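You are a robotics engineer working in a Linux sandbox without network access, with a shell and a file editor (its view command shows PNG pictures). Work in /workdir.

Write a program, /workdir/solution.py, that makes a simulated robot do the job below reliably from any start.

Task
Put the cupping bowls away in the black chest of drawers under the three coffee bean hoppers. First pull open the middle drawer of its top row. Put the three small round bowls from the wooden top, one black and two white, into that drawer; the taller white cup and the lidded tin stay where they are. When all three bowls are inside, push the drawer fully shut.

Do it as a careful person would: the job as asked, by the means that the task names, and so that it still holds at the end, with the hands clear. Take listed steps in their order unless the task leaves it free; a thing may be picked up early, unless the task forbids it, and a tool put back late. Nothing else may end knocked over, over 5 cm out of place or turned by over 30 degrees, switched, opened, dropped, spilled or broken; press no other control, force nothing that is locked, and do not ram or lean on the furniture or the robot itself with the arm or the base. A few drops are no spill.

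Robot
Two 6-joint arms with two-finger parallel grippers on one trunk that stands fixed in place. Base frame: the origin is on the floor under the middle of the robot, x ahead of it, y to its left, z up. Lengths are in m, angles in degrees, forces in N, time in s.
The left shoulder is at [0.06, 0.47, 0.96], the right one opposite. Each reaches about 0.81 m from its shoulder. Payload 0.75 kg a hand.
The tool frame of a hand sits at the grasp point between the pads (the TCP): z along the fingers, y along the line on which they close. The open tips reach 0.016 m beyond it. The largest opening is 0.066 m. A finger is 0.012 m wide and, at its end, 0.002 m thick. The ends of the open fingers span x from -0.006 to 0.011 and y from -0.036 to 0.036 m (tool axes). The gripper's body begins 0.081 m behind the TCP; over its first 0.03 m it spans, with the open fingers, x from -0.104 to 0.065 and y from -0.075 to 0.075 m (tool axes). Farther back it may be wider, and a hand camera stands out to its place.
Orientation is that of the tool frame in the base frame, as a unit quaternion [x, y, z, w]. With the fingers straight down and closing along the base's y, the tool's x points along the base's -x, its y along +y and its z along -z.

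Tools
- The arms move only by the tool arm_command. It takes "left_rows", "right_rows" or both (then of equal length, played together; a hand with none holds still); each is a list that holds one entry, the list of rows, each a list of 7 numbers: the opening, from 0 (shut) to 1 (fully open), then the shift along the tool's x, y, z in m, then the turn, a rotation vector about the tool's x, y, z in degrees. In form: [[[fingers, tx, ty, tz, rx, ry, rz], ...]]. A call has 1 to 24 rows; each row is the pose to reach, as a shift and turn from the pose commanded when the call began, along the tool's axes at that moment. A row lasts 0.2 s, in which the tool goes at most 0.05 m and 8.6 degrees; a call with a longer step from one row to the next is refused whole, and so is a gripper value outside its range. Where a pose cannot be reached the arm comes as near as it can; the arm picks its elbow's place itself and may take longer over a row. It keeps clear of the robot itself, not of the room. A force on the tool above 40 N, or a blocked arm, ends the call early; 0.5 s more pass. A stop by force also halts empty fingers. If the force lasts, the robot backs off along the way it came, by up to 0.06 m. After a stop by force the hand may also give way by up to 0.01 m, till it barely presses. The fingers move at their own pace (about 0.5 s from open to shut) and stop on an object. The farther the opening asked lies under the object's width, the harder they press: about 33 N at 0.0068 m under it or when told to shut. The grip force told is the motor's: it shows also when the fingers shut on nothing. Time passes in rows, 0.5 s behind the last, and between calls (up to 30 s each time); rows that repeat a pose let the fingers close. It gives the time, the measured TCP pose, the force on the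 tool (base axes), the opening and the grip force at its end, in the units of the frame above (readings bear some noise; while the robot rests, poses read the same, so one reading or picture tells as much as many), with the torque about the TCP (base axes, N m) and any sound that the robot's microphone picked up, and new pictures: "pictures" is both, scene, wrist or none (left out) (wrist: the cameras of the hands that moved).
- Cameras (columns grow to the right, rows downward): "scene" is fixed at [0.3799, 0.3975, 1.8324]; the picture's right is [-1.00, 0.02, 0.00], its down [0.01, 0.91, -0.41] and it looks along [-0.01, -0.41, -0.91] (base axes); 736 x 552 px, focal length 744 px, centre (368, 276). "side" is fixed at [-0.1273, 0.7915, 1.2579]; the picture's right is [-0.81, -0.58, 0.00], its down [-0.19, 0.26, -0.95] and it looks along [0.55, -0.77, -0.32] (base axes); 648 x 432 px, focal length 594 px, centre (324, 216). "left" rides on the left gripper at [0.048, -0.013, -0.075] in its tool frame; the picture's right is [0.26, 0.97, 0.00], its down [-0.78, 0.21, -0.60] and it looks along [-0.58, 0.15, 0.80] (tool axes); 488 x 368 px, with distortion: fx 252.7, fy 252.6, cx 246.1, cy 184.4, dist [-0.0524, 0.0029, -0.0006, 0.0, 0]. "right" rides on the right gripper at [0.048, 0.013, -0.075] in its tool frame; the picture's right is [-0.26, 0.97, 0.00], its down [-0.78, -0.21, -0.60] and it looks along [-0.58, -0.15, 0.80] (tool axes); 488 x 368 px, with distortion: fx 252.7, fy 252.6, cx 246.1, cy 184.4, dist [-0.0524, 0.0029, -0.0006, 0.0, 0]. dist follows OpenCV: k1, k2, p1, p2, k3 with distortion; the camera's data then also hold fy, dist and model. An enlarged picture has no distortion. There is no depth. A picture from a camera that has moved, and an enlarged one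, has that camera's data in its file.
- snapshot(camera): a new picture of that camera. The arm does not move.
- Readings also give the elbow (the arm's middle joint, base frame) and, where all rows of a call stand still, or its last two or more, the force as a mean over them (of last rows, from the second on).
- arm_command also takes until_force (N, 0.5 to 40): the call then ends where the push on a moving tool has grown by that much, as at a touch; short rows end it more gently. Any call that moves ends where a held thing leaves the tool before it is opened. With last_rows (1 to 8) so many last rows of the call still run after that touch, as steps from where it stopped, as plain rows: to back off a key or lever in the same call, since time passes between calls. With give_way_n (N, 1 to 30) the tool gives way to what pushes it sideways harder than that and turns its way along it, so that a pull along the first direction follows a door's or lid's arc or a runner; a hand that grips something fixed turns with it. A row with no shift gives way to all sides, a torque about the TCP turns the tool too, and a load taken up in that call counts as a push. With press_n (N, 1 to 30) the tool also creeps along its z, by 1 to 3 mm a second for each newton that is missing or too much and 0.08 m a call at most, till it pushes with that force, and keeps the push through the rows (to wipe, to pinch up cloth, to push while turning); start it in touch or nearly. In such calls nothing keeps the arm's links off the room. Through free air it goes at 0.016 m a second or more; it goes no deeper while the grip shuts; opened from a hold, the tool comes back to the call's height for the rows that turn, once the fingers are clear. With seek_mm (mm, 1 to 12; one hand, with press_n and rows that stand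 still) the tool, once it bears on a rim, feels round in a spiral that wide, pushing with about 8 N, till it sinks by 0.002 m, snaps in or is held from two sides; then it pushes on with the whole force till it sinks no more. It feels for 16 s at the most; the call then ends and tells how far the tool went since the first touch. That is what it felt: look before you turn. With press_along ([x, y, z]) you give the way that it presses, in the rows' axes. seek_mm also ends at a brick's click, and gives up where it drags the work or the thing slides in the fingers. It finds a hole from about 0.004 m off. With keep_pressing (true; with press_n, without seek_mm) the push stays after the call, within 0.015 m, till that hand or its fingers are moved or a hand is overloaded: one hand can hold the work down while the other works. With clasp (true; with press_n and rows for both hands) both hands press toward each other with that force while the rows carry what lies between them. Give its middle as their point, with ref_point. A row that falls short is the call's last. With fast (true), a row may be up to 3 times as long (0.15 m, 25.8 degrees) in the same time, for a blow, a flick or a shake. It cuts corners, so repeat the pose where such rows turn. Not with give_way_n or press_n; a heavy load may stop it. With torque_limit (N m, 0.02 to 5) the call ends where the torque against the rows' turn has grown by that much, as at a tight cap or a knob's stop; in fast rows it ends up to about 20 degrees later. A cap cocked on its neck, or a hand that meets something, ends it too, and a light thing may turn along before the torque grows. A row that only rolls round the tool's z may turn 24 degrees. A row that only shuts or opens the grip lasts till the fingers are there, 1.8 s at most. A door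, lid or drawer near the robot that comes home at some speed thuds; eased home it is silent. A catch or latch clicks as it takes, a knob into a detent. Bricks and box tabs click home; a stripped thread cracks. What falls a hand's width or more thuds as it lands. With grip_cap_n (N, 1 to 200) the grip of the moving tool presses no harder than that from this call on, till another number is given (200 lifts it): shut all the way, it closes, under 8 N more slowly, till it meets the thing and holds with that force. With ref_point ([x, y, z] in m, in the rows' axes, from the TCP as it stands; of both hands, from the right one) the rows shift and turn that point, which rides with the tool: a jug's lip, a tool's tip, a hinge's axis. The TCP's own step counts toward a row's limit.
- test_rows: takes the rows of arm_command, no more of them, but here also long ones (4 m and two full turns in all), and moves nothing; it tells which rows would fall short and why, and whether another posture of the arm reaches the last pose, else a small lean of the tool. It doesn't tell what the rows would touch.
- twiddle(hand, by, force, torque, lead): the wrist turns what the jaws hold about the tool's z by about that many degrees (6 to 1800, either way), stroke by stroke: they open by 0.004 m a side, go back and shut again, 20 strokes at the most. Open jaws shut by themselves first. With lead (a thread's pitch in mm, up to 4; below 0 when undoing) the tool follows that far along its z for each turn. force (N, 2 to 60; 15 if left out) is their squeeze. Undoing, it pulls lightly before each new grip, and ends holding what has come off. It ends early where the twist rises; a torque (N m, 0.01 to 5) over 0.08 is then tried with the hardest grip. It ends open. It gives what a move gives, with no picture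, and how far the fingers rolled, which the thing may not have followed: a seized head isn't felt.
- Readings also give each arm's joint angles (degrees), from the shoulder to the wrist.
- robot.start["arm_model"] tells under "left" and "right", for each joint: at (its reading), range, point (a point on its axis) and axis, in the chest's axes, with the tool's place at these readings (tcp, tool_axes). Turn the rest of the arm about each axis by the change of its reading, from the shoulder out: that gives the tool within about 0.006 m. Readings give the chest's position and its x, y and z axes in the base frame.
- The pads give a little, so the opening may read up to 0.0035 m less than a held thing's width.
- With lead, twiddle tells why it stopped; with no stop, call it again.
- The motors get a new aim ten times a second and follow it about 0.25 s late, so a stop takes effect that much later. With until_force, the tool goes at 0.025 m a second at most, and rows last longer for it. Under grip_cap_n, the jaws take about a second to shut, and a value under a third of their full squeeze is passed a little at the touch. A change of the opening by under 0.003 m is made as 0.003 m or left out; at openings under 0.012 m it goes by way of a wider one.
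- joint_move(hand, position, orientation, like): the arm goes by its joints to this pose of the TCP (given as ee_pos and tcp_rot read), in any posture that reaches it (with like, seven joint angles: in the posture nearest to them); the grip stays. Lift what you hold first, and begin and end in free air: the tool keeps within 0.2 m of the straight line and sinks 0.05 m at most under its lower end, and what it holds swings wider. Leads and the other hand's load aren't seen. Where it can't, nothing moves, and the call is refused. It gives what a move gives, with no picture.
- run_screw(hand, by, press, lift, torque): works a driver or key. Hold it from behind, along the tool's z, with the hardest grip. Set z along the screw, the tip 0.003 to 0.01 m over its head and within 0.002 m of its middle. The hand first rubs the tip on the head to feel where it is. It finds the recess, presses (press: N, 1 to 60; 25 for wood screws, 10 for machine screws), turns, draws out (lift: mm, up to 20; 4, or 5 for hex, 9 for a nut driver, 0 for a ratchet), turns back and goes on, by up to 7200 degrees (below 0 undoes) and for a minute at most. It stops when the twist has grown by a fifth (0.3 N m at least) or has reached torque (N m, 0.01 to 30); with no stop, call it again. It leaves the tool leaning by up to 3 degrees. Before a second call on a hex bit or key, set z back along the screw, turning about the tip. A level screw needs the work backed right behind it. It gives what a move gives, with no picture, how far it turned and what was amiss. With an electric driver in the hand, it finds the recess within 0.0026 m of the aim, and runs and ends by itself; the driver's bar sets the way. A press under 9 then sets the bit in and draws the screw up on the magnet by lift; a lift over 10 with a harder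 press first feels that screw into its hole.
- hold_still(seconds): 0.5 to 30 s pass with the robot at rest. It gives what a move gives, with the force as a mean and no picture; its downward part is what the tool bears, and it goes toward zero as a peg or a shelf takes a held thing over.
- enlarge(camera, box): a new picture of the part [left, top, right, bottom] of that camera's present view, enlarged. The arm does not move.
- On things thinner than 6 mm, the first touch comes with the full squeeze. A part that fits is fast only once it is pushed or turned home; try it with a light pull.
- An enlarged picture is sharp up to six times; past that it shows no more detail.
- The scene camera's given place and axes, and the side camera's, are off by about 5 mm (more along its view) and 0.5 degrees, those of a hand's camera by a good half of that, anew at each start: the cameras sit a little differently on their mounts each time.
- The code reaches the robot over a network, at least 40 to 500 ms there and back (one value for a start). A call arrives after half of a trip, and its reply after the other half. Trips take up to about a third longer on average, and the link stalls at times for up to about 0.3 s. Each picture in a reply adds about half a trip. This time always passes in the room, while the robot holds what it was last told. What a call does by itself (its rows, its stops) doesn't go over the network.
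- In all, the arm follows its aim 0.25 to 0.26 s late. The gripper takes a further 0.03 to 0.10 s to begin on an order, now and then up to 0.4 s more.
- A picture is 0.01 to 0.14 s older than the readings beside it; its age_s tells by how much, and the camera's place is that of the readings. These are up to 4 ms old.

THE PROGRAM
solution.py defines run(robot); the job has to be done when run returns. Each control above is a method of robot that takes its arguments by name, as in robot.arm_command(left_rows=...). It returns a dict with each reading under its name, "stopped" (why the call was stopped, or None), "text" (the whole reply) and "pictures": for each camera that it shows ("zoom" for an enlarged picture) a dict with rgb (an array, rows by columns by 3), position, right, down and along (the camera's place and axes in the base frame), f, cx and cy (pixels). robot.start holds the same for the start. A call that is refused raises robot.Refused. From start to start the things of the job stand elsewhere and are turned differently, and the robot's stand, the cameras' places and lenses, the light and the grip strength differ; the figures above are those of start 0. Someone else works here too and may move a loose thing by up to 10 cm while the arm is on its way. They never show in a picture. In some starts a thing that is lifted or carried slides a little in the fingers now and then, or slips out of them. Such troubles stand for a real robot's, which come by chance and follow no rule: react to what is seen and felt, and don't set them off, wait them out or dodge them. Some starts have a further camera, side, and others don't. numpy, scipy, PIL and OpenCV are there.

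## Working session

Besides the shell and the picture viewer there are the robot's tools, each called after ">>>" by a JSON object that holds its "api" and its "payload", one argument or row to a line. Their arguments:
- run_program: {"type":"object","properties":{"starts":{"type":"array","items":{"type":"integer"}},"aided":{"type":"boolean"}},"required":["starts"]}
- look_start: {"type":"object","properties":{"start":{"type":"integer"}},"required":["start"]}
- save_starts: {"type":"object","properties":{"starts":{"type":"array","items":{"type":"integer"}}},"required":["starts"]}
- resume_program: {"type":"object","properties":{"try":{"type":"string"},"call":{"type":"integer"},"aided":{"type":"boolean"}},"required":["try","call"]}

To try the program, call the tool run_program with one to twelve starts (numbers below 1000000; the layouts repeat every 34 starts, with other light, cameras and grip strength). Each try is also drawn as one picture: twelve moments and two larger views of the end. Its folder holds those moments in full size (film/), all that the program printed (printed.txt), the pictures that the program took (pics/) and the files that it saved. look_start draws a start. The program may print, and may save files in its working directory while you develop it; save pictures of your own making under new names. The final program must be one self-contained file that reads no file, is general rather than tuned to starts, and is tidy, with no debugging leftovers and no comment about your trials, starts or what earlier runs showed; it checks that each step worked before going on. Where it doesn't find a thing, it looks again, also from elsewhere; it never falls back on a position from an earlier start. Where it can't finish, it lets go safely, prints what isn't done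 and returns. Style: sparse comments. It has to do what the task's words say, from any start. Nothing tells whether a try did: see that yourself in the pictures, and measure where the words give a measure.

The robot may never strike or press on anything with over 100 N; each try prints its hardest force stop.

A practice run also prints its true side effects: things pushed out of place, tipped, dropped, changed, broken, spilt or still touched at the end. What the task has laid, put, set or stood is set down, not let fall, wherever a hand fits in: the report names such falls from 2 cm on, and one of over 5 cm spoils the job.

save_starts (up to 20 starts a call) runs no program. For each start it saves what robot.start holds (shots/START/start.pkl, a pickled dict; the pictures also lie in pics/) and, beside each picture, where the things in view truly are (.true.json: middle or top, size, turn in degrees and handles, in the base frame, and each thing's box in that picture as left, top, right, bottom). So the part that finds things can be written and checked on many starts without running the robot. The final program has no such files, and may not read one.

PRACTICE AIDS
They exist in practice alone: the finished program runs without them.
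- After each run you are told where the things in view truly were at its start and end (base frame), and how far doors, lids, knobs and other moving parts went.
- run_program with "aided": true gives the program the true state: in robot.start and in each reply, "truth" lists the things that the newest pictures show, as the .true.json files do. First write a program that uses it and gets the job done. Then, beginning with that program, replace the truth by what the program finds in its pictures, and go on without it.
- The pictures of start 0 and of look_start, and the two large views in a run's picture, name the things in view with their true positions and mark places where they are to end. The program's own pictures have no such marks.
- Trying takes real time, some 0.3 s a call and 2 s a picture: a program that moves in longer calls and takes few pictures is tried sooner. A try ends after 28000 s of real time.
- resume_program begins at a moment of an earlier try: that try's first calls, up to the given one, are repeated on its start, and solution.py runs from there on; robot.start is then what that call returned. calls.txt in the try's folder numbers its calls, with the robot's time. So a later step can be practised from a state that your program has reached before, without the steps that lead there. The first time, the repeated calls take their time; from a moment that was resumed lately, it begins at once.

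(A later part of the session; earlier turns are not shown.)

>>> {"api": "run_program", "payload": {
  "starts": [1001,1012,1023,1034,1045,1056,1067,1078,1089,1100]
}}

```text
start 1001: the program ran to its end; ended at 320 s after 132 calls; force stops 0; side effects: none; picture: runs/021_start1001/film.png
truly, at the start (base frame, m): top spare lid drawer middle [0.642, -0.31, 0.754], slid to 0.0 (shut 0.0, open 0.218); cupping bowl middle [0.286, -0.537, 0.93], turned -33.0 degrees; cupping bowl middle [0.472, -0.505, 0.93], turned -8.0 degrees; cupping bowl middle [0.399, -0.607, 0.93], turned -46.0 degrees; decaf bean bin lever middle [0.565, -0.418, 1.166], turned to -0.0 degrees (shut 0.0, open 50.0); refill tin lid middle [0.474, -0.7, 1.025], turned -135.0 degrees; refill tin middle [0.474, -0.7, 0.955], turned -135.0 degrees; locker door nine middle [0.724, 0.581, 1.208], turned to 0.0 degrees (shut 0.0, open 95.0); locker door thirteen middle [0.724, 0.581, 0.982], turned to 0.0 degrees (shut 0.0, open 95.0); top sachet drawer middle [0.43, -0.522, 0.754], slid to 0.0 (shut 0.0, open 0.218); kenya bean bin lever middle [0.713, -0.27, 1.166], turned to -0.0 degrees (shut 0.0, open 50.0); decaf bean bin hopper lid middle [0.634, -0.408, 1.466], turned to -0.0 degrees (shut 0.0, open 100.0)
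truly, at the end (base frame, m): top spare lid drawer middle [0.642, -0.31, 0.754], slid to -0.0 (shut 0.0, open 0.218); cupping bowl middle [0.602, -0.343, 0.726], turned 153.0 degrees; cupping bowl middle [0.703, -0.368, 0.726], turned 27.0 degrees; cupping bowl middle [0.678, -0.275, 0.726], turned 105.0 degrees; decaf bean bin lever middle [0.565, -0.418, 1.166], turned to -0.0 degrees (shut 0.0, open 50.0); refill tin lid middle [0.474, -0.7, 1.025], turned -135.0 degrees; refill tin middle [0.474, -0.7, 0.955], turned -135.0 degrees; top sachet drawer middle [0.43, -0.522, 0.754], slid to 0.0 (shut 0.0, open 0.218)
truly, parts that move: top spare lid drawer slides from 0 (shut) to 218 (open) mm: 0 at the start, 0 to 218.4 on the way, -0 at the end; decaf bean bin lever turns from 0 (shut) to 50 (open) degrees: -0 at the start, -0 to -0 on the way, -0 at the end; locker door nine turns from 0 (shut) to 95 (open) degrees: 0 at the start, 0 to 0 on the way, 0 at the end; locker door thirteen turns from 0 (shut) to 95 (open) degrees: 0 at the start, 0 to 0 on the way, 0 at the end; top sachet drawer slides from 0 (shut) to 218 (open) mm: 0 at the start, 0 to 0 on the way, 0 at the end; kenya bean bin lever turns from 0 (shut) to 50 (open) degrees: -0 at the start, -0 to -0 on the way, -0 at the end; decaf bean bin hopper lid turns from 0 (shut) to 100 (open) degrees: -0 at the start, -0 to -0 on the way, -0 at the end; brazil bean bin lever turns from 0 (shut) to 50 (open) degrees: -0 at the start, -0 to -0 on the way, -0 at the end
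Done: the three bowls are in the drawer and it is shut.

start 1012: the program ran to its end; ended at 306 s after 130 calls; force stops 0; side effects: none; picture: runs/021_start1012/film.png
truly, at the start (base frame, m): top spare lid drawer middle [0.571, -0.593, 0.754], slid to 0.0 (shut 0.0, open 0.218); cupping bowl middle [0.247, -0.817, 0.93], turned 6.0 degrees; cupping bowl middle [0.386, -0.741, 0.93], turned -27.0 degrees; cupping bowl middle [0.31, -0.928, 0.93], turned 45.0 degrees; locker door nine middle [0.653, 0.298, 1.208], turned to 0.0 degrees (shut 0.0, open 95.0); locker door thirteen middle [0.653, 0.298, 0.982], turned to 0.0 degrees (shut 0.0, open 95.0); decaf bean bin lever middle [0.494, -0.701, 1.166], turned to -0.0 degrees (shut 0.0, open 50.0); kenya bean bin lever middle [0.643, -0.552, 1.166], turned to -0.0 degrees (shut 0.0, open 50.0); locker door five middle [0.653, 0.298, 1.432], turned to 0.0 degrees (shut 0.0, open 95.0)
truly, at the end (base frame, m): top spare lid drawer middle [0.571, -0.593, 0.754], slid to -0.0 (shut 0.0, open 0.218); cupping bowl middle [0.608, -0.548, 0.726], turned 158.0 degrees; cupping bowl middle [0.641, -0.657, 0.726], turned 36.0 degrees; cupping bowl middle [0.529, -0.633, 0.726], turned -22.0 degrees; decaf bean bin lever middle [0.494, -0.701, 1.166], turned to -0.0 degrees (shut 0.0, open 50.0); kenya bean bin lever middle [0.643, -0.552, 1.166], turned to -0.0 degrees (shut 0.0, open 50.0); locker door nine middle [0.653, 0.298, 1.208], turned to 0.0 degrees (shut 0.0, open 95.0)
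truly, parts that move: top spare lid drawer slides from 0 (shut) to 218 (open) mm: 0 at the start, 0 to 218.4 on the way, -0 at the end; locker door nine turns from 0 (shut) to 95 (open) degrees: 0 at the start, 0 to 0 on the way, 0 at the end; locker door thirteen turns from 0 (shut) to 95 (open) degrees: 0 at the start, 0 to 0 on the way, 0 at the end; decaf bean bin lever turns from 0 (shut) to 50 (open) degrees: -0 at the start, -0 to -0 on the way, -0 at the end; kenya bean bin lever turns from 0 (shut) to 50 (open) degrees: -0 at the start, -0 to -0 on the way, -0 at the end; locker door five turns from 0 (shut) to 95 (open) degrees: 0 at the start, 0 to 0 on the way, 0 at the end; brazil bean bin lever turns from 0 (shut) to 50 (open) degrees: -0 at the start, -0 to -0 on the way, -0 at the end; decaf bean bin hopper lid turns from 0 (shut) to 100 (open) degrees: -0 at the start, -0 to -0 on the way, -0 at the end
Done: the three bowls are in the drawer and it is shut.

start 1023: the program ran to its end; ended at 502 s after 226 calls; force stops 0; side effects: none; picture: runs/021_start1023/film.png
truly, at the start (base frame, m): top spare lid drawer middle [0.623, 0.185, 0.754], slid to 0.0 (shut 0.0, open 0.218); cupping bowl middle [0.542, -0.131, 0.93], turned 18.0 degrees; cupping bowl middle [0.55, 0.035, 0.93], turned 90.0 degrees; cupping bowl middle [0.675, -0.095, 0.93], turned 90.0 degrees; kenya bean bin lever middle [0.645, 0.264, 1.166], turned to -0.0 degrees (shut 0.0, open 50.0); decaf bean bin lever middle [0.645, 0.054, 1.166], turned to -0.0 degrees (shut 0.0, open 50.0)
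truly, at the end (base frame, m): top spare lid drawer middle [0.623, 0.185, 0.754], slid to -0.0 (shut 0.0, open 0.218); cupping bowl middle [0.62, 0.129, 0.726], turned -24.0 degrees; cupping bowl middle [0.719, 0.168, 0.726], turned 83.0 degrees; cupping bowl middle [0.63, 0.239, 0.726], turned -40.0 degrees; brazil bean bin lever middle [0.645, 0.474, 1.166], turned to -0.0 degrees (shut 0.0, open 50.0); locker door ten middle [0.251, 0.873, 1.208], turned to 0.0 degrees (shut 0.0, open 95.0); locker door fourteen middle [0.251, 0.873, 0.982], turned to 0.0 degrees (shut 0.0, open 95.0); kenya bean bin lever middle [0.645, 0.264, 1.166], turned to -0.0 degrees (shut 0.0, open 50.0)
truly, parts that move: top spare lid drawer slides from 0 (shut) to 218 (open) mm: 0 at the start, 0 to 218.4 on the way, -0 at the end; kenya bean bin lever turns from 0 (shut) to 50 (open) degrees: -0 at the start, -0 to -0 on the way, -0 at the end; decaf bean bin lever turns from 0 (shut) to 50 (open) degrees: -0 at the start, -0 to -0 on the way, -0 at the end; brazil bean bin lever turns from 0 (shut) to 50 (open) degrees: -0 at the start, -0 to -0 on the way, -0 at the end; locker door ten turns from 0 (shut) to 95 (open) degrees: 0 at the start, 0 to 0 on the way, 0 at the end; locker door fourteen turns from 0 (shut) to 95 (open) degrees: 0 at the start, 0 to 0 on the way, 0 at the end; decaf bean bin hopper lid turns from 0 (shut) to 100 (open) degrees: -0 at the start, -0 to -0 on the way, -0 at the end; kenya bean bin hopper lid turns from 0 (shut) to 100 (open) degrees: -0 at the start, -0 to -0 on the way, -0 at the end
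Done: the three bowls are in the drawer and it is shut.

start 1034: the program ran to its end; ended at 384 s after 181 calls; force stops 0; side effects: none; picture: runs/021_start1034/film.png
truly, at the start (base frame, m): top spare lid drawer middle [0.642, -0.168, 0.754], slid to 0.0 (shut 0.0, open 0.218); cupping bowl middle [0.316, -0.428, 0.93], turned 154.0 degrees; cupping bowl middle [0.459, -0.337, 0.93], turned -45.0 degrees; cupping bowl middle [0.433, -0.503, 0.93], turned 45.0 degrees; refill tin lid middle [0.528, -0.556, 1.025], turned -135.0 degrees; refill tin middle [0.528, -0.556, 0.955], turned -135.0 degrees; decaf bean bin lever middle [0.565, -0.276, 1.166], turned to -0.0 degrees (shut 0.0, open 50.0); top sachet drawer middle [0.43, -0.381, 0.754], slid to 0.0 (shut 0.0, open 0.218)
truly, at the end (base frame, m): top spare lid drawer middle [0.642, -0.168, 0.754], slid to -0.0 (shut 0.0, open 0.218); cupping bowl middle [0.678, -0.133, 0.726], turned 144.0 degrees; cupping bowl middle [0.735, -0.241, 0.726], turned -43.0 degrees; cupping bowl middle [0.626, -0.233, 0.726], turned -58.0 degrees; refill tin lid middle [0.528, -0.556, 1.025], turned -135.0 degrees; refill tin middle [0.528, -0.556, 0.955], turned -135.0 degrees; decaf bean bin lever middle [0.565, -0.276, 1.166], turned to -0.0 degrees (shut 0.0, open 50.0); top sachet drawer middle [0.43, -0.381, 0.754], slid to 0.0 (shut 0.0, open 0.218)
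truly, parts that move: top spare lid drawer slides from 0 (shut) to 218 (open) mm: 0 at the start, 0 to 218.4 on the way, -0 at the end; decaf bean bin lever turns from 0 (shut) to 50 (open) degrees: -0 at the start, -0 to -0 on the way, -0 at the end; top sachet drawer slides from 0 (shut) to 218 (open) mm: 0 at the start, 0 to 0 on the way, 0 at the end; kenya bean bin lever turns from 0 (shut) to 50 (open) degrees: -0 at the start, -0 to -0 on the way, -0 at the end; brazil bean bin lever turns from 0 (shut) to 50 (open) degrees: -0 at the start, -0 to -0 on the way, -0 at the end; decaf bean bin hopper lid turns from 0 (shut) to 100 (open) degrees: -0 at the start, -0 to -0 on the way, -0 at the end; second spare lid drawer slides from 0 (shut) to 218 (open) mm: 0 at the start, 0 to 0 on the way, 0 at the end; second sachet drawer slides from 0 (shut) to 218 (open) mm: 0 at the start, 0 to 0 on the way, 0 at the end
Done: the three bowls are in the drawer and it is shut.

start 1045: the program ran to its end; ended at 386 s after 156 calls; force stops 0; side effects: none; picture: runs/021_start1045/film.png
truly, at the start (base frame, m): top spare lid drawer middle [0.642, -0.31, 0.754], slid to 0.0 (shut 0.0, open 0.218); cupping bowl middle [0.383, -0.528, 0.93], turned -130.0 degrees; cupping bowl middle [0.456, -0.392, 0.93], turned 45.0 degrees; cupping bowl middle [0.441, -0.679, 0.93], turned 39.0 degrees; decaf bean bin lever middle [0.565, -0.418, 1.166], turned to -0.0 degrees (shut 0.0, open 50.0); refill tin lid middle [0.548, -0.626, 1.025], turned -135.0 degrees; refill tin middle [0.548, -0.626, 0.955], turned -135.0 degrees; locker door thirteen middle [0.724, 0.581, 0.982], turned to 0.0 degrees (shut 0.0, open 95.0); top sachet drawer middle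 [0.43, -0.522, 0.754], slid to 0.0 (shut 0.0, open 0.218); kenya bean bin lever middle [0.713, -0.269, 1.166], turned to -0.0 degrees (shut 0.0, open 50.0)
truly, at the end (base frame, m): top spare lid drawer middle [0.642, -0.31, 0.754], slid to -0.0 (shut 0.0, open 0.218); cupping bowl middle [0.6, -0.344, 0.726], turned 66.0 degrees; cupping bowl middle [0.712, -0.38, 0.726], turned -40.0 degrees; cupping bowl middle [0.687, -0.271, 0.726], turned 134.0 degrees; decaf bean bin lever middle [0.565, -0.418, 1.166], turned to -0.0 degrees (shut 0.0, open 50.0); refill tin lid middle [0.548, -0.626, 1.025], turned -135.0 degrees; refill tin middle [0.548, -0.626, 0.955], turned -135.0 degrees; top sachet drawer middle [0.43, -0.522, 0.754], slid to 0.0 (shut 0.0, open 0.218)
truly, parts that move: top spare lid drawer slides from 0 (shut) to 218 (open) mm: 0 at the start, 0 to 218.4 on the way, -0 at the end; decaf bean bin lever turns from 0 (shut) to 50 (open) degrees: -0 at the start, -0 to -0 on the way, -0 at the end; locker door thirteen turns from 0 (shut) to 95 (open) degrees: 0 at the start, 0 to 0 on the way, 0 at the end; top sachet drawer slides from 0 (shut) to 218 (open) mm: 0 at the start, 0 to 0 on the way, 0 at the end; kenya bean bin lever turns from 0 (shut) to 50 (open) degrees: -0 at the start, -0 to -0 on the way, -0 at the end; brazil bean bin lever turns from 0 (shut) to 50 (open) degrees: -0 at the start, -0 to -0 on the way, -0 at the end; decaf bean bin hopper lid turns from 0 (shut) to 100 (open) degrees: -0 at the start, -0 to -0 on the way, -0 at the end; second spare lid drawer slides from 0 (shut) to 218 (open) mm: 0 at the start, 0 to 0 on the way, 0 at the end
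Trying again: the bowl is no longer where it was seen
Done: the three bowls are in the drawer and it is shut.

start 1056: the program ran to its end; ended at 306 s after 145 calls; force stops 0; side effects: none; picture: runs/021_start1056/film.png
truly, at the start (base frame, m): top spare lid drawer middle [0.642, -0.451, 0.754], slid to 0.0 (shut 0.0, open 0.218); cupping bowl middle [0.344, -0.633, 0.93], turned 25.0 degrees; cupping bowl middle [0.479, -0.511, 0.93], turned 45.0 degrees; cupping bowl middle [0.397, -0.786, 0.93], turned 165.0 degrees; decaf bean bin lever middle [0.565, -0.559, 1.166], turned to -0.0 degrees (shut 0.0, open 50.0); kenya bean bin lever middle [0.713, -0.411, 1.166], turned to -0.0 degrees (shut 0.0, open 50.0); locker door nine middle [0.724, 0.439, 1.208], turned to 0.0 degrees (shut 0.0, open 95.0); locker door thirteen middle [0.724, 0.439, 0.982], turned to 0.0 degrees (shut 0.0, open 95.0); refill tin lid middle [0.571, -0.744, 1.025], turned -135.0 degrees; refill tin middle [0.571, -0.744, 0.955], turned -135.0 degrees; top sachet drawer middle [0.43, -0.663, 0.754], slid to 0.0 (shut 0.0, open 0.218); decaf bean bin hopper lid middle [0.634, -0.549, 1.466], turned to -0.0 degrees (shut 0.0, open 100.0)
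truly, at the end (base frame, m): top spare lid drawer middle [0.642, -0.451, 0.754], slid to -0.0 (shut 0.0, open 0.218); cupping bowl middle [0.596, -0.487, 0.726], turned -37.0 degrees; cupping bowl middle [0.71, -0.516, 0.726], turned 69.0 degrees; cupping bowl middle [0.685, -0.409, 0.726], turned -85.0 degrees; decaf bean bin lever middle [0.565, -0.559, 1.166], turned to -0.0 degrees (shut 0.0, open 50.0); refill tin lid middle [0.571, -0.744, 1.025], turned -135.0 degrees
truly, parts that move: top spare lid drawer slides from 0 (shut) to 218 (open) mm: 0 at the start, 0 to 218.4 on the way, -0 at the end; decaf bean bin lever turns from 0 (shut) to 50 (open) degrees: -0 at the start, -0 to -0 on the way, -0 at the end; kenya bean bin lever turns from 0 (shut) to 50 (open) degrees: -0 at the start, -0 to -0 on the way, -0 at the end; locker door nine turns from 0 (shut) to 95 (open) degrees: 0 at the start, 0 to 0 on the way, 0 at the end; locker door thirteen turns from 0 (shut) to 95 (open) degrees: 0 at the start, 0 to 0 on the way, 0 at the end; top sachet drawer slides from 0 (shut) to 218 (open) mm: 0 at the start, 0 to 0 on the way, 0 at the end; decaf bean bin hopper lid turns from 0 (shut) to 100 (open) degrees: -0 at the start, -0 to -0 on the way, -0 at the end; brazil bean bin lever turns from 0 (shut) to 50 (open) degrees: -0 at the start, -0 to -0 on the way, -0 at the end
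Trying again: the bowl is no longer where it was seen
Done: the three bowls are in the drawer and it is shut.

start 1067: the program ran to its end; ended at 292 s after 139 calls; force stops 0; side effects: none; picture: runs/021_start1067/film.png
truly, at the start (base frame, m): top spare lid drawer middle [0.713, -0.381, 0.754], slid to 0.0 (shut 0.0, open 0.218); cupping bowl middle [0.382, -0.62, 0.93], turned -123.0 degrees; cupping bowl middle [0.528, -0.6, 0.93], turned -41.0 degrees; cupping bowl middle [0.459, -0.707, 0.93], turned 45.0 degrees; decaf bean bin lever middle [0.636, -0.489, 1.166], turned to -0.0 degrees (shut 0.0, open 50.0); locker door nine middle [0.795, 0.51, 1.208], turned to 0.0 degrees (shut 0.0, open 95.0); locker door thirteen middle [0.795, 0.51, 0.982], turned to 0.0 degrees (shut 0.0, open 95.0)
truly, at the end (base frame, m): top spare lid drawer middle [0.713, -0.381, 0.754], slid to -0.0 (shut 0.0, open 0.218); cupping bowl middle [0.763, -0.332, 0.726], turned 43.0 degrees; cupping bowl middle [0.778, -0.436, 0.726], turned 25.0 degrees; cupping bowl middle [0.679, -0.42, 0.726], turned -123.0 degrees; decaf bean bin lever middle [0.636, -0.489, 1.166], turned to -0.0 degrees (shut 0.0, open 50.0); refill tin lid middle [0.555, -0.76, 1.025], turned -135.0 degrees
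truly, parts that move: top spare lid drawer slides from 0 (shut) to 218 (open) mm: 0 at the start, 0 to 218.4 on the way, -0 at the end; decaf bean bin lever turns from 0 (shut) to 50 (open) degrees: -0 at the start, -0 to -0 on the way, -0 at the end; locker door nine turns from 0 (shut) to 95 (open) degrees: 0 at the start, 0 to 0 on the way, 0 at the end; locker door thirteen turns from 0 (shut) to 95 (open) degrees: 0 at the start, 0 to 0 on the way, 0 at the end; kenya bean bin lever turns from 0 (shut) to 50 (open) degrees: -0 at the start, -0 to -0 on the way, -0 at the end; brazil bean bin lever turns from 0 (shut) to 50 (open) degrees: -0 at the start, -0 to -0 on the way, -0 at the end; decaf bean bin hopper lid turns from 0 (shut) to 100 (open) degrees: -0 at the start, -0 to -0 on the way, -0 at the end; top sachet drawer slides from 0 (shut) to 218 (open) mm: 0 at the start, 0 to 0 on the way, 0 at the end
Done: the three bowls are in the drawer and it is shut.

start 1078: the program ran to its end; ended at 461 s after 209 calls; force stops 0; side effects: none; picture: runs/021_start1078/film.png
truly, at the start (base frame, m): top spare lid drawer middle [0.573, 0.135, 0.754], slid to 0.0 (shut 0.0, open 0.218); cupping bowl middle [0.506, -0.226, 0.93], turned -160.0 degrees; cupping bowl middle [0.5, 0.015, 0.93], turned 90.0 degrees; cupping bowl middle [0.703, -0.223, 0.93], turned -9.0 degrees; decaf bean bin lever middle [0.595, 0.004, 1.166], turned to -0.0 degrees (shut 0.0, open 50.0); kenya bean bin lever middle [0.595, 0.214, 1.166], turned to -0.0 degrees (shut 0.0, open 50.0); refill tin lid middle [0.73, -0.085, 1.025], turned -90.0 degrees; top sachet drawer middle [0.573, -0.165, 0.754], slid to 0.0 (shut 0.0, open 0.218)
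truly, at the end (base frame, m): top spare lid drawer middle [0.573, 0.135, 0.754], slid to -0.0 (shut 0.0, open 0.218); cupping bowl middle [0.582, 0.072, 0.726], turned -174.0 degrees; cupping bowl middle [0.674, 0.128, 0.726], turned 106.0 degrees; cupping bowl middle [0.587, 0.189, 0.726], turned -121.0 degrees; brazil bean bin lever middle [0.595, 0.424, 1.166], turned to -0.0 degrees (shut 0.0, open 50.0); locker door ten middle [0.201, 0.823, 1.208], turned to 0.0 degrees (shut 0.0, open 95.0); locker door fourteen middle [0.201, 0.823, 0.982], turned to 0.0 degrees (shut 0.0, open 95.0); locker door eleven middle [0.401, 0.823, 1.208], turned to 0.0 degrees (shut 0.0, open 95.0); bean cup middle [0.62, 0.48, 0.955], turned 90.0 degrees; locker door fifteen middle [0.401, 0.823, 0.982], turned to 0.0 degrees (shut 0.0, open 95.0); kenya bean bin lever middle [0.595, 0.214, 1.166], turned to -0.0 degrees (shut 0.0, open 50.0); locker door nine middle [0.001, 0.823, 1.208], turned to 0.0 degrees (shut 0.0, open 95.0)
truly, parts that move: top spare lid drawer slides from 0 (shut) to 218 (open) mm: 0 at the start, 0 to 218.4 on the way, -0 at the end; decaf bean bin lever turns from 0 (shut) to 50 (open) degrees: -0 at the start, -0 to -0 on the way, -0 at the end; kenya bean bin lever turns from 0 (shut) to 50 (open) degrees: -0 at the start, -0 to -0 on the way, -0 at the end; top sachet drawer slides from 0 (shut) to 218 (open) mm: 0 at the start, 0 to 0 on the way, 0 at the end; brazil bean bin lever turns from 0 (shut) to 50 (open) degrees: -0 at the start, -0 to -0 on the way, -0 at the end; locker door ten turns from 0 (shut) to 95 (open) degrees: 0 at the start, 0 to 0 on the way, 0 at the end; locker door fourteen turns from 0 (shut) to 95 (open) degrees: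 0 at the start, 0 to 0 on the way, 0 at the end; locker door eleven turns from 0 (shut) to 95 (open) degrees: 0 at the start, 0 to 0 on the way, 0 at the end
Done: the three bowls are in the drawer and it is shut.

start 1089: the program ran to its end; ended at 490 s after 160 calls; force stops 0; side effects: none; picture: runs/021_start1089/film.png
truly, at the start (base frame, m): top spare lid drawer middle [0.522, 0.501, 0.754], slid to 0.0 (shut 0.0, open 0.218); cupping bowl middle [0.687, 0.241, 0.93], turned -109.0 degrees; cupping bowl middle [0.545, 0.374, 0.93], turned 135.0 degrees; cupping bowl middle [0.725, 0.371, 0.93], turned 135.0 degrees; kenya bean bin lever middle [0.482, 0.572, 1.166], turned to -0.0 degrees (shut 0.0, open 50.0); brazil bean bin lever middle [0.333, 0.721, 1.166], turned to -0.0 degrees (shut 0.0, open 50.0); decaf bean bin lever middle [0.63, 0.424, 1.166], turned to -0.0 degrees (shut 0.0, open 50.0); bean cup middle [0.311, 0.778, 0.955], turned 135.0 degrees; kenya bean bin hopper lid middle [0.471, 0.641, 1.466], turned to -0.0 degrees (shut 0.0, open 100.0); decaf bean bin hopper lid middle [0.62, 0.493, 1.466], turned to -0.0 degrees (shut 0.0, open 100.0)
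truly, at the end (base frame, m): top spare lid drawer middle [0.368, 0.346, 0.754], slid to 0.2184 (shut 0.0, open 0.218); cupping bowl middle [0.763, 0.182, 0.93], turned -111.0 degrees; inside of the top spare lid drawer top [0.406, 0.385, 0.696], turned -45.0 degrees; cupping bowl middle [0.431, 0.405, 0.726], turned 150.0 degrees; cupping bowl middle [0.315, 0.378, 0.726], turned -122.0 degrees; kenya bean bin lever middle [0.482, 0.572, 1.166], turned to -0.0 degrees (shut 0.0, open 50.0); brazil bean bin lever middle [0.333, 0.721, 1.166], turned to -0.0 degrees (shut 0.0, open 50.0); bean cup middle [0.311, 0.778, 0.955], turned 135.0 degrees; decaf bean bin lever middle [0.63, 0.424, 1.166], turned to -0.0 degrees (shut 0.0, open 50.0); kenya bean bin hopper lid middle [0.471, 0.641, 1.466], turned to -0.0 degrees (shut 0.0, open 100.0)
truly, parts that move: top spare lid drawer slides from 0 (shut) to 218 (open) mm: 0 at the start, 0 to 218.4 on the way, 218.4 at the end; kenya bean bin lever turns from 0 (shut) to 50 (open) degrees: -0 at the start, -0 to -0 on the way, -0 at the end; brazil bean bin lever turns from 0 (shut) to 50 (open) degrees: -0 at the start, -0 to -0 on the way, -0 at the end; decaf bean bin lever turns from 0 (shut) to 50 (open) degrees: -0 at the start, -0 to -0 on the way, -0 at the end; kenya bean bin hopper lid turns from 0 (shut) to 100 (open) degrees: -0 at the start, -0 to -0 on the way, -0 at the end; decaf bean bin hopper lid turns from 0 (shut) to 100 (open) degrees: -0 at the start, -0 to -0 on the way, -0 at the end; top napkin drawer slides from 0 (shut) to 218 (open) mm: 0 at the start, 0 to 0 on the way, 0 at the end; top sachet drawer slides from 0 (shut) to 218 (open) mm: 0 at the start, 0 to 0 on the way, 0 at the end
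Trying again: the bowl is no longer where it was seen
Trying again: no bowl can be brought into the drawer
Trying again: no bowl can be brought into the drawer
Trying again: no bowl can be brought into the drawer
Trying again: no bowl can be brought into the drawer
Trying again: no bowl can be brought into the drawer
Trying again: no bowl can be brought into the drawer
Trying again: no bowl can be brought into the drawer
Trying again: no bowl can be brought into the drawer
Trying again: no bowl can be brought into the drawer
Trying again: no bowl can be brought into the drawer
Trying again: no bowl can be brought into the drawer
Trying again: no bowl can be brought into the drawer
Not done: no bowl can be brought into the drawer. 2 of 3 bowls are in the drawer, which stands 0.217 m open.

start 1100: the program ran to its end; ended at 324 s after 127 calls; force stops 0; side effects: none; picture: runs/021_start1100/film.png
truly, at the start (base frame, m): top spare lid drawer middle [0.501, -0.522, 0.754], slid to 0.0 (shut 0.0, open 0.218); cupping bowl middle [0.158, -0.75, 0.93], turned -109.0 degrees; cupping bowl middle [0.258, -0.674, 0.93], turned -41.0 degrees; cupping bowl middle [0.24, -0.856, 0.93], turned 45.0 degrees; locker door nine middle [0.582, 0.369, 1.208], turned to 0.0 degrees (shut 0.0, open 95.0); decaf bean bin lever middle [0.424, -0.63, 1.166], turned to -0.0 degrees (shut 0.0, open 50.0); kenya bean bin lever middle [0.572, -0.482, 1.166], turned to -0.0 degrees (shut 0.0, open 50.0); locker door thirteen middle [0.582, 0.369, 0.982], turned to 0.0 degrees (shut 0.0, open 95.0); locker door five middle [0.582, 0.369, 1.432], turned to 0.0 degrees (shut 0.0, open 95.0); brazil bean bin lever middle [0.721, -0.333, 1.166], turned to -0.0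 degrees (shut 0.0, open 50.0); locker door ten middle [0.724, 0.227, 1.208], turned to 0.0 degrees (shut 0.0, open 95.0); decaf bean bin hopper lid middle [0.493, -0.62, 1.466], turned to -0.0 degrees (shut 0.0, open 100.0); locker door seventeen middle [0.582, 0.369, 0.758], turned to 0.0 degrees (shut 0.0, open 95.0); locker door fourteen middle [0.724, 0.227, 0.982], turned to 0.0 degrees (shut 0.0, open 95.0)
truly, at the end (base frame, m): top spare lid drawer middle [0.501, -0.522, 0.754], slid to -0.0 (shut 0.0, open 0.218); cupping bowl middle [0.456, -0.558, 0.726], turned 177.0 degrees; cupping bowl middle [0.568, -0.589, 0.726], turned -41.0 degrees; cupping bowl middle [0.543, -0.48, 0.726], turned -153.0 degrees; decaf bean bin lever middle [0.424, -0.63, 1.166], turned to -0.0 degrees (shut 0.0, open 50.0); kenya bean bin lever middle [0.572, -0.482, 1.166], turned to -0.0 degrees (shut 0.0, open 50.0); locker door nine middle [0.582, 0.369, 1.208], turned to 0.0 degrees (shut 0.0, open 95.0); locker door thirteen middle [0.582, 0.369, 0.982], turned to 0.0 degrees (shut 0.0, open 95.0); decaf bean bin hopper lid middle [0.493, -0.62, 1.466], turned to -0.0 degrees (shut 0.0, open 100.0)
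truly, parts that move: top spare lid drawer slides from 0 (shut) to 218 (open) mm: 0 at the start, 0 to 206.1 on the way, -0 at the end; locker door nine turns from 0 (shut) to 95 (open) degrees: 0 at the start, 0 to 0 on the way, 0 at the end; decaf bean bin lever turns from 0 (shut) to 50 (open) degrees: -0 at the start, -0 to -0 on the way, -0 at the end; kenya bean bin lever turns from 0 (shut) to 50 (open) degrees: -0 at the start, -0 to -0 on the way, -0 at the end; locker door thirteen turns from 0 (shut) to 95 (open) degrees: 0 at the start, 0 to 0 on the way, 0 at the end; locker door five turns from 0 (shut) to 95 (open) degrees: 0 at the start, 0 to 0 on the way, 0 at the end; brazil bean bin lever turns from 0 (shut) to 50 (open) degrees: -0 at the start, -0 to -0 on the way, -0 at the end; locker door ten turns from 0 (shut) to 95 (open) degrees: 0 at the start, 0 to 0 on the way, 0 at the end
Done: the three bowls are in the drawer and it is shut.
```

```bash
cd /workdir; ls; md5sum solution.py; wc -l solution.py src/*.py; ls -d */ | head -50
```

```text
a.txt
b.txt
ba.py
base.py
dev.py
em.py
geo.pkl
hyp.pkl
lg.py
lib.py
log.txt
mk.sh
mont.py
ov.py
pics
rep.sh
runs
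shots
show.py
solution.py
src
src_bak1
src_bak2
src_bak3
start0
study.py
summ.py
t1.py
t10.py
t11.py
t12.py
t13.py
t2.py
t4.py
t5.py
t6.py
t7.py
t8.py
t9.py
trk.py
view
f68f4de63384b9f2a2b690e0f6634fbb  solution.py
  1567 solution.py
    51 src/a0.py
    89 src/collect.py
   281 src/core.py
    69 src/debug.py
   335 src/plan.py
   599 src/task.py
   352 src/vision.py
  3343 total
pics/
runs/
shots/
src/
src_bak1/
src_bak2/
src_bak3/
start0/
view/
```

```bash
cd /workdir; cat src/core.py
```

```text
"""Opens the top middle drawer, sets the three cupping bowls in it and pushes it shut."""
from collections import namedtuple
from copy import copy

import cv2
import numpy as np
from scipy.spatial.transform import Rotation

rad = np.radians
UP = np.array([0.0, 0.0, 1.0])
HANDS = ("left", "right")

# Furniture frame: origin on the floor under the shut drawer's handle, u into the chest, v to its left.
TOP = (0.0035, 0.412, -0.458, 0.458, 0.8715, 0.900)
PLATES = [(0.1078, 0.3235, v - 0.0793, v + 0.0793, 0.900, 0.911) for v in (-0.077, 0.133, 0.343)]
FRONT_U, HANDLE_Z, TRAVEL = 0.034, 0.789, 0.218
COLUMN, ROW = 0.3, 0.192
PANEL = (FRONT_U, 0.052, -0.147, 0.147, 0.675, 0.864)
INSIDE = (0.066, 0.321, -0.116, 0.116, 0.696, 0.8495)
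WALL = 0.0105
TOP_Z, FLOOR_Z = TOP[5], INSIDE[4]
BOWL_R, BOWL_H, FOOT_R = 0.046, 0.060, 0.024
TIN_R, LID_Z, KNOB_Z = 0.047, 1.018, 1.04

SHOULDER = {"left": np.array([0.06, 0.47, 0.96]), "right": np.array([0.06, -0.47, 0.96])}
UPPER, FORE, TOOL, BEND = np.hypot(0.3, 0.06), 0.3, 0.2, np.arctan2(0.06, 0.3)
Q_LOW = rad([-150.0, -70.0, 36.0, -150.0, 18.0, -168.0])
Q_HIGH = rad([150.0, 67.0, 160.0, 150.0, 121.0, 168.0])
STRETCHED = rad(60)  # With a straighter elbow the joints' friction reads as a force near the arm's limit.
JAW = 0.066
DECK = (-0.24, 0.175, -0.603, 0.603)


class Trouble(Exception):
    pass


class Halted(Trouble):
    pass


# ---------------------------------------------------------------- geometry

def rot(axis, angle):
    angle = np.asarray(angle, float)
    i, j = (axis + 1) % 3, (axis + 2) % 3
    R = np.zeros(angle.shape + (3, 3))
    R[..., axis, axis] = 1
    R[..., i, i] = R[..., j, j] = np.cos(angle)
    R[..., j, i] = np.sin(angle)
    R[..., i, j] = -R[..., j, i]
    return R


def turn(vector):
    return Rotation.from_rotvec(vector).as_matrix()


def turn_of(R):
    return Rotation.from_matrix(R).as_rotvec()


def norm(v):
    return np.linalg.norm(v, axis=-1)


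def unit(v):
    return v / np.maximum(norm(v), 1e-9)[..., None]


def attitude(yaw, lean, tilt):
    """Fingers down and turned by yaw; lean swings them along the jaws' line, tilt across it."""
    return rot(2, yaw) @ rot(1, np.pi) @ rot(0, -np.asarray(lean)) @ rot(1, -np.asarray(tilt))


def resample(path, step):
    path = np.asarray(path, float)
    out = [path[:1]]
    for a, b in zip(path, path[1:]):
        n = max(1, int(np.ceil(np.max(np.abs(b - a) / step))))
        out.append(np.linspace(a, b, n + 1)[1:])
    return np.vstack(out)


def forward(shoulder, q):
    q = np.moveaxis(np.asarray(q, float), -1, 0)
    base = rot(2, q[0])
    elbow = shoulder + UPPER * (base @ rot(1, q[1] + BEND))[..., 2]
    R = base @ rot(1, q[1] + q[2])
    wrist = elbow + FORE * R[..., 2]
    R = R @ rot(2, q[3]) @ rot(1, q[4]) @ rot(2, q[5])
    return wrist + TOOL * R[..., 2], R, elbow, wrist


def inverse(shoulder, p, R):
    w = p - TOOL * R[..., 2] - shoulder
    out, dist = np.hypot(w[..., 0], w[..., 1]), norm(w)
    cosine = (dist ** 2 - UPPER ** 2 - FORE ** 2) / (2 * UPPER * FORE)
    bend = np.arccos(np.clip(cosine, -1, 1)) - np.maximum(cosine - 1, 0)
    upper = np.arctan2(out, w[..., 2]) - np.arctan2(FORE * np.sin(bend), UPPER + FORE * np.cos(bend))
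    swing = np.arctan2(w[..., 1], w[..., 0])
    M = np.swapaxes(rot(2, swing) @ rot(1, upper + bend), -1, -2) @ R
    return np.stack([swing, upper - BEND, bend + BEND, np.arctan2(M[..., 1, 2], M[..., 0, 2]),
                     np.arccos(np.clip(M[..., 2, 2], -1, 1)), np.arctan2(M[..., 2, 1], -M[..., 2, 0])], -1)


def joint_room(q):
    return np.minimum(q - Q_LOW, Q_HIGH - q).min(-1)


def loft(sections, along=0.012, across=0.07):
    """Points on a solid whose sections (x0, x1, y0, y1, depth behind the TCP) are given."""
    points = []
    for x0, x1, y0, y1, back in resample(sections, along):
        xs = np.linspace(x0, x1, int(np.ceil((x1 - x0) / across)) + 1)
        ys = np.linspace(y0, y1, int(np.ceil((y1 - y0) / across)) + 1)
        points += [(x, y, -back) for x in xs for y in ys if x in (x0, x1) or y in (y0, y1)]
    return np.array(points)


FINGER = loft([(-0.005, 0.008, 0.0, 0.002, -0.016), (-0.017, 0.018, 0.003, 0.018, 0.02),
               (-0.028, 0.028, 0.005, 0.026, 0.05), (-0.02, 0.02, 0.006, 0.026, 0.074)])
RAIL = loft([(-0.018, 0.018, -0.075, 0.075, 0.076), (-0.019, 0.019, -0.075, 0.075, 0.099)], 0.03, 0.013)
MOTOR = loft([(-0.034, 0.034, -0.014, 0.014, 0.097), (-0.04, 0.022, -0.023, 0.023, 0.11),
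              (-0.04, 0.022, -0.023, 0.023, 0.135), (-0.03, 0.03, -0.026, 0.026, 0.145),
              (-0.026, 0.026, -0.026, 0.026, 0.22)], 0.013)
BLOCK = loft([(-0.106, -0.104, -0.023, 0.023, 0.10), (-0.114, -0.062, -0.024, 0.024, 0.12),
              (-0.075, -0.062, -0.022, 0.022, 0.141)], 0.015, 0.018)
LENS = loft([(0.052, 0.056, 0.008, 0.02, 0.072), (0.044, 0.065, 0.003, 0.024, 0.083),
             (0.048, 0.055, 0.005, 0.02, 0.094)])


def fingers(opening, part=FINGER):
    one = part + [0, opening * JAW / 2, 0]
    return np.vstack([one, one * [1, -1, 1]])


def body(hand):
    return np.vstack([RAIL, MOTOR, BLOCK, LENS * [1, -1 if hand == "left" else 1, 1]])


def ring(radius, z, n):
    a = np.arange(n) * 2 * np.pi / n
    return np.stack([radius * np.cos(a), radius * np.sin(a), np.full(n, float(z))], -1)


BOWL = np.vstack([ring(BOWL_R + 0.001, 0, 24), ring(BOWL_R, -0.015, 16), ring(0.043, -0.03, 16),
                  ring(0.036, -0.046, 12), ring(FOOT_R, -BOWL_H, 12)])


def handle_box(v):
    return -0.005, FRONT_U, v - 0.075, v + 0.075, HANDLE_Z - 0.005, HANDLE_Z + 0.005


def drawer_boxes(pulled):
    u0, u1, v0, v1, z0, z1 = INSIDE
    boxes = [PANEL, (PANEL[1], u0, v0, v1, z0, z1), (u1, u1 + WALL, v0, v1, z0, z1),
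             (PANEL[1], u1, v0 - WALL, v0, z0 - WALL, z1), (PANEL[1], u1, v1, v1 + WALL, z0 - WALL, z1)]
    return np.array(boxes) - np.array([1, 1, 0, 0, 0, 0]) * pulled


def carcass_boxes():
    half = PANEL[3] + 0.002
    return [(FRONT_U, 0.41, -0.45, -half, 0, TOP[4]), (FRONT_U, 0.41, half, 0.45, 0, TOP[4]),
            (FRONT_U, 0.41, -half, half, 0, PANEL[4]), (PANEL[1], 0.41, -half, half, 0.856, TOP[4])]


def hopper_boxes():
    boxes = []
    for plate in PLATES:
        v = (plate[2] + plate[3]) / 2
        boxes += [(0.138, 0.30, v - 0.042, v + 0.042, 1.09, 1.165), (0.268, 0.30, v - 0.02, v + 0.02, 0.9, 1.09),
                  (0.165, 0.205, v - 0.02, v + 0.02, 1.05, 1.09), (0.122, 0.19, v - 0.07, v - 0.04, 1.11, 1.242)]
    return boxes


def graded_axis(low, fine_low, fine_high, high):
    """Grid lines that are closer in the middle span, and the nearest line's number for each millimetre."""
    lines = np.r_[np.arange(low, fine_low, 9), np.arange(fine_low, fine_high, 3), np.arange(fine_high, high, 9)]
    return np.float32(lines / 1000), np.abs(np.arange(low, high)[:, None] + 0.5 - lines).argmin(1)


class Room:
    """Distance to the nearest obstacle, on a grid in the furniture frame."""
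    CAP = 0.06
    AXES, NEAREST = zip(graded_axis(-600, -400, 400, 480), graded_axis(-900, -480, 200, 700),
                        graded_axis(660, 680, 1060, 1560))

    def __init__(self, grid=None):
        shape = [len(a) for a in self.AXES]
        self.grid = np.full(shape, round(self.CAP * 2000), np.int8) if grid is None else grid.copy()

    def copy(self):
        return Room(self.grid)

    def add(self, box, footprint):
        cut = tuple(slice(*np.searchsorted(a, [box[2 * k] - self.CAP, box[2 * k + 1] + self.CAP]))
                    for k, a in enumerate(self.AXES))
        u, v, z = (a[c] for a, c in zip(self.AXES, cut))
        high = np.maximum(box[4] - z, z - box[5]).astype(np.float32)
        for i, row in enumerate(footprint(u[:, None], v[None, :]).astype(np.float32)):
            flat = row[:, None]
            d = np.hypot(np.maximum(flat, 0), np.maximum(high, 0)) + np.minimum(np.maximum(flat, high), 0)
            view = self.grid[cut][i]
            np.minimum(view, np.rint(np.clip(d, -self.CAP, self.CAP) * 2000).astype(np.int8), out=view)

    @staticmethod
    def rectangle(box, u, v):
        a, b = np.maximum(box[0] - u, u - box[1]), np.maximum(box[2] - v, v - box[3])
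        return np.hypot(np.maximum(a, 0), np.maximum(b, 0)) + np.minimum(np.maximum(a, b), 0)

    def add_box(self, box):
        self.add(box, lambda u, v: self.rectangle(box, u, v))

    def add_post(self, centre, radius, z0, z1):
        cu, cv = centre[:2]
        self.add((cu - radius, cu + radius, cv - radius, cv + radius, z0, z1),
                 lambda u, v: np.hypot(u - cu, v - cv) - radius)

    def add_bowl(self, centre, foot):
        self.add_post(centre, BOWL_R + 0.001, foot + 0.025, foot + BOWL_H)
        self.add_post(centre, 0.038, foot, foot + 0.025)

    def distance(self, points):
        index = 0
        for k, (axis, nearest) in enumerate(zip(self.AXES, self.NEAREST)):
            index = index * len(axis) + nearest.take(((points[..., k] - axis[0]) * 1000).astype(int), mode="clip")
        return self.grid.take(index) * np.float32(0.0005)


class Place:
    """Where the chest stands in the base frame."""

    def __init__(self, x, y, yaw):
        self.origin, self.yaw, self.R = np.array([x, y, 0.0]), yaw, rot(2, yaw)

    def local(self, p):
        return (p - self.origin) @ self.R

    def base(self, p):
        return p @ self.R.T + self.origin

    def moved(self, change):
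        return Place(*(self.origin[:2] + change[:2]), self.yaw + change[2])

    @property
    def widest(self):
        """How far the drawer may come out: to its stop, or till it nears the robot's deck."""
        tips = np.array([(box[0], v, 0.0) for box in (PANEL, handle_box(0)) for v in box[2:4]])
        return min(TRAVEL, (self.base(tips)[:, 0].min() - DECK[1]) / np.cos(self.yaw))


def fixed_room(place):
    room = Room()
    for box in [TOP, *carcass_boxes(), *PLATES, *hopper_boxes(), (0.45, 1.0, -2, 2, 0, 2), (-2, 2, 0.64, 1.0, 0, 2)]:
        room.add_box(box)
    for v in (-COLUMN, COLUMN):
        room.add_box(handle_box(v))
    for plate in PLATES:
        room.add_post((0.2, (plate[2] + plate[3]) / 2), 0.08, 1.18, 1.48)
    room.add_post((0.185, 0.345), 0.05, 0.9, 1.0)

    def deck(u, v):
        p = place.base(np.stack(np.broadcast_arrays(u, v, 0.0), -1))
        return Room.rectangle(DECK, p[..., 0], p[..., 1]) - 0.012

    room.add((-2, 2, -2, 2, 0.77, 0.845), deck)
    room.add_post(place.local(np.array([-0.21, 0.0, 0.0])), 0.04, 0.8, 2.0)
    for hand in HANDS:
        room.add_post(place.local(SHOULDER[hand]), 0.075, 0.8, 0.99)
    return room


def segment_distance(points, a, b):
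    d, rel = (b - a)[..., None, :], points - a[..., None, :]
    t = np.clip((rel * d).sum(-1) / (d * d).sum(-1), 0, 1)
    return norm(rel - t[..., None] * d)


def placed(points, p, R):
    return points.astype(np.float32) @ np.swapaxes(R, -1, -2).astype(np.float32) + p[..., None, :].astype(np.float32)
```

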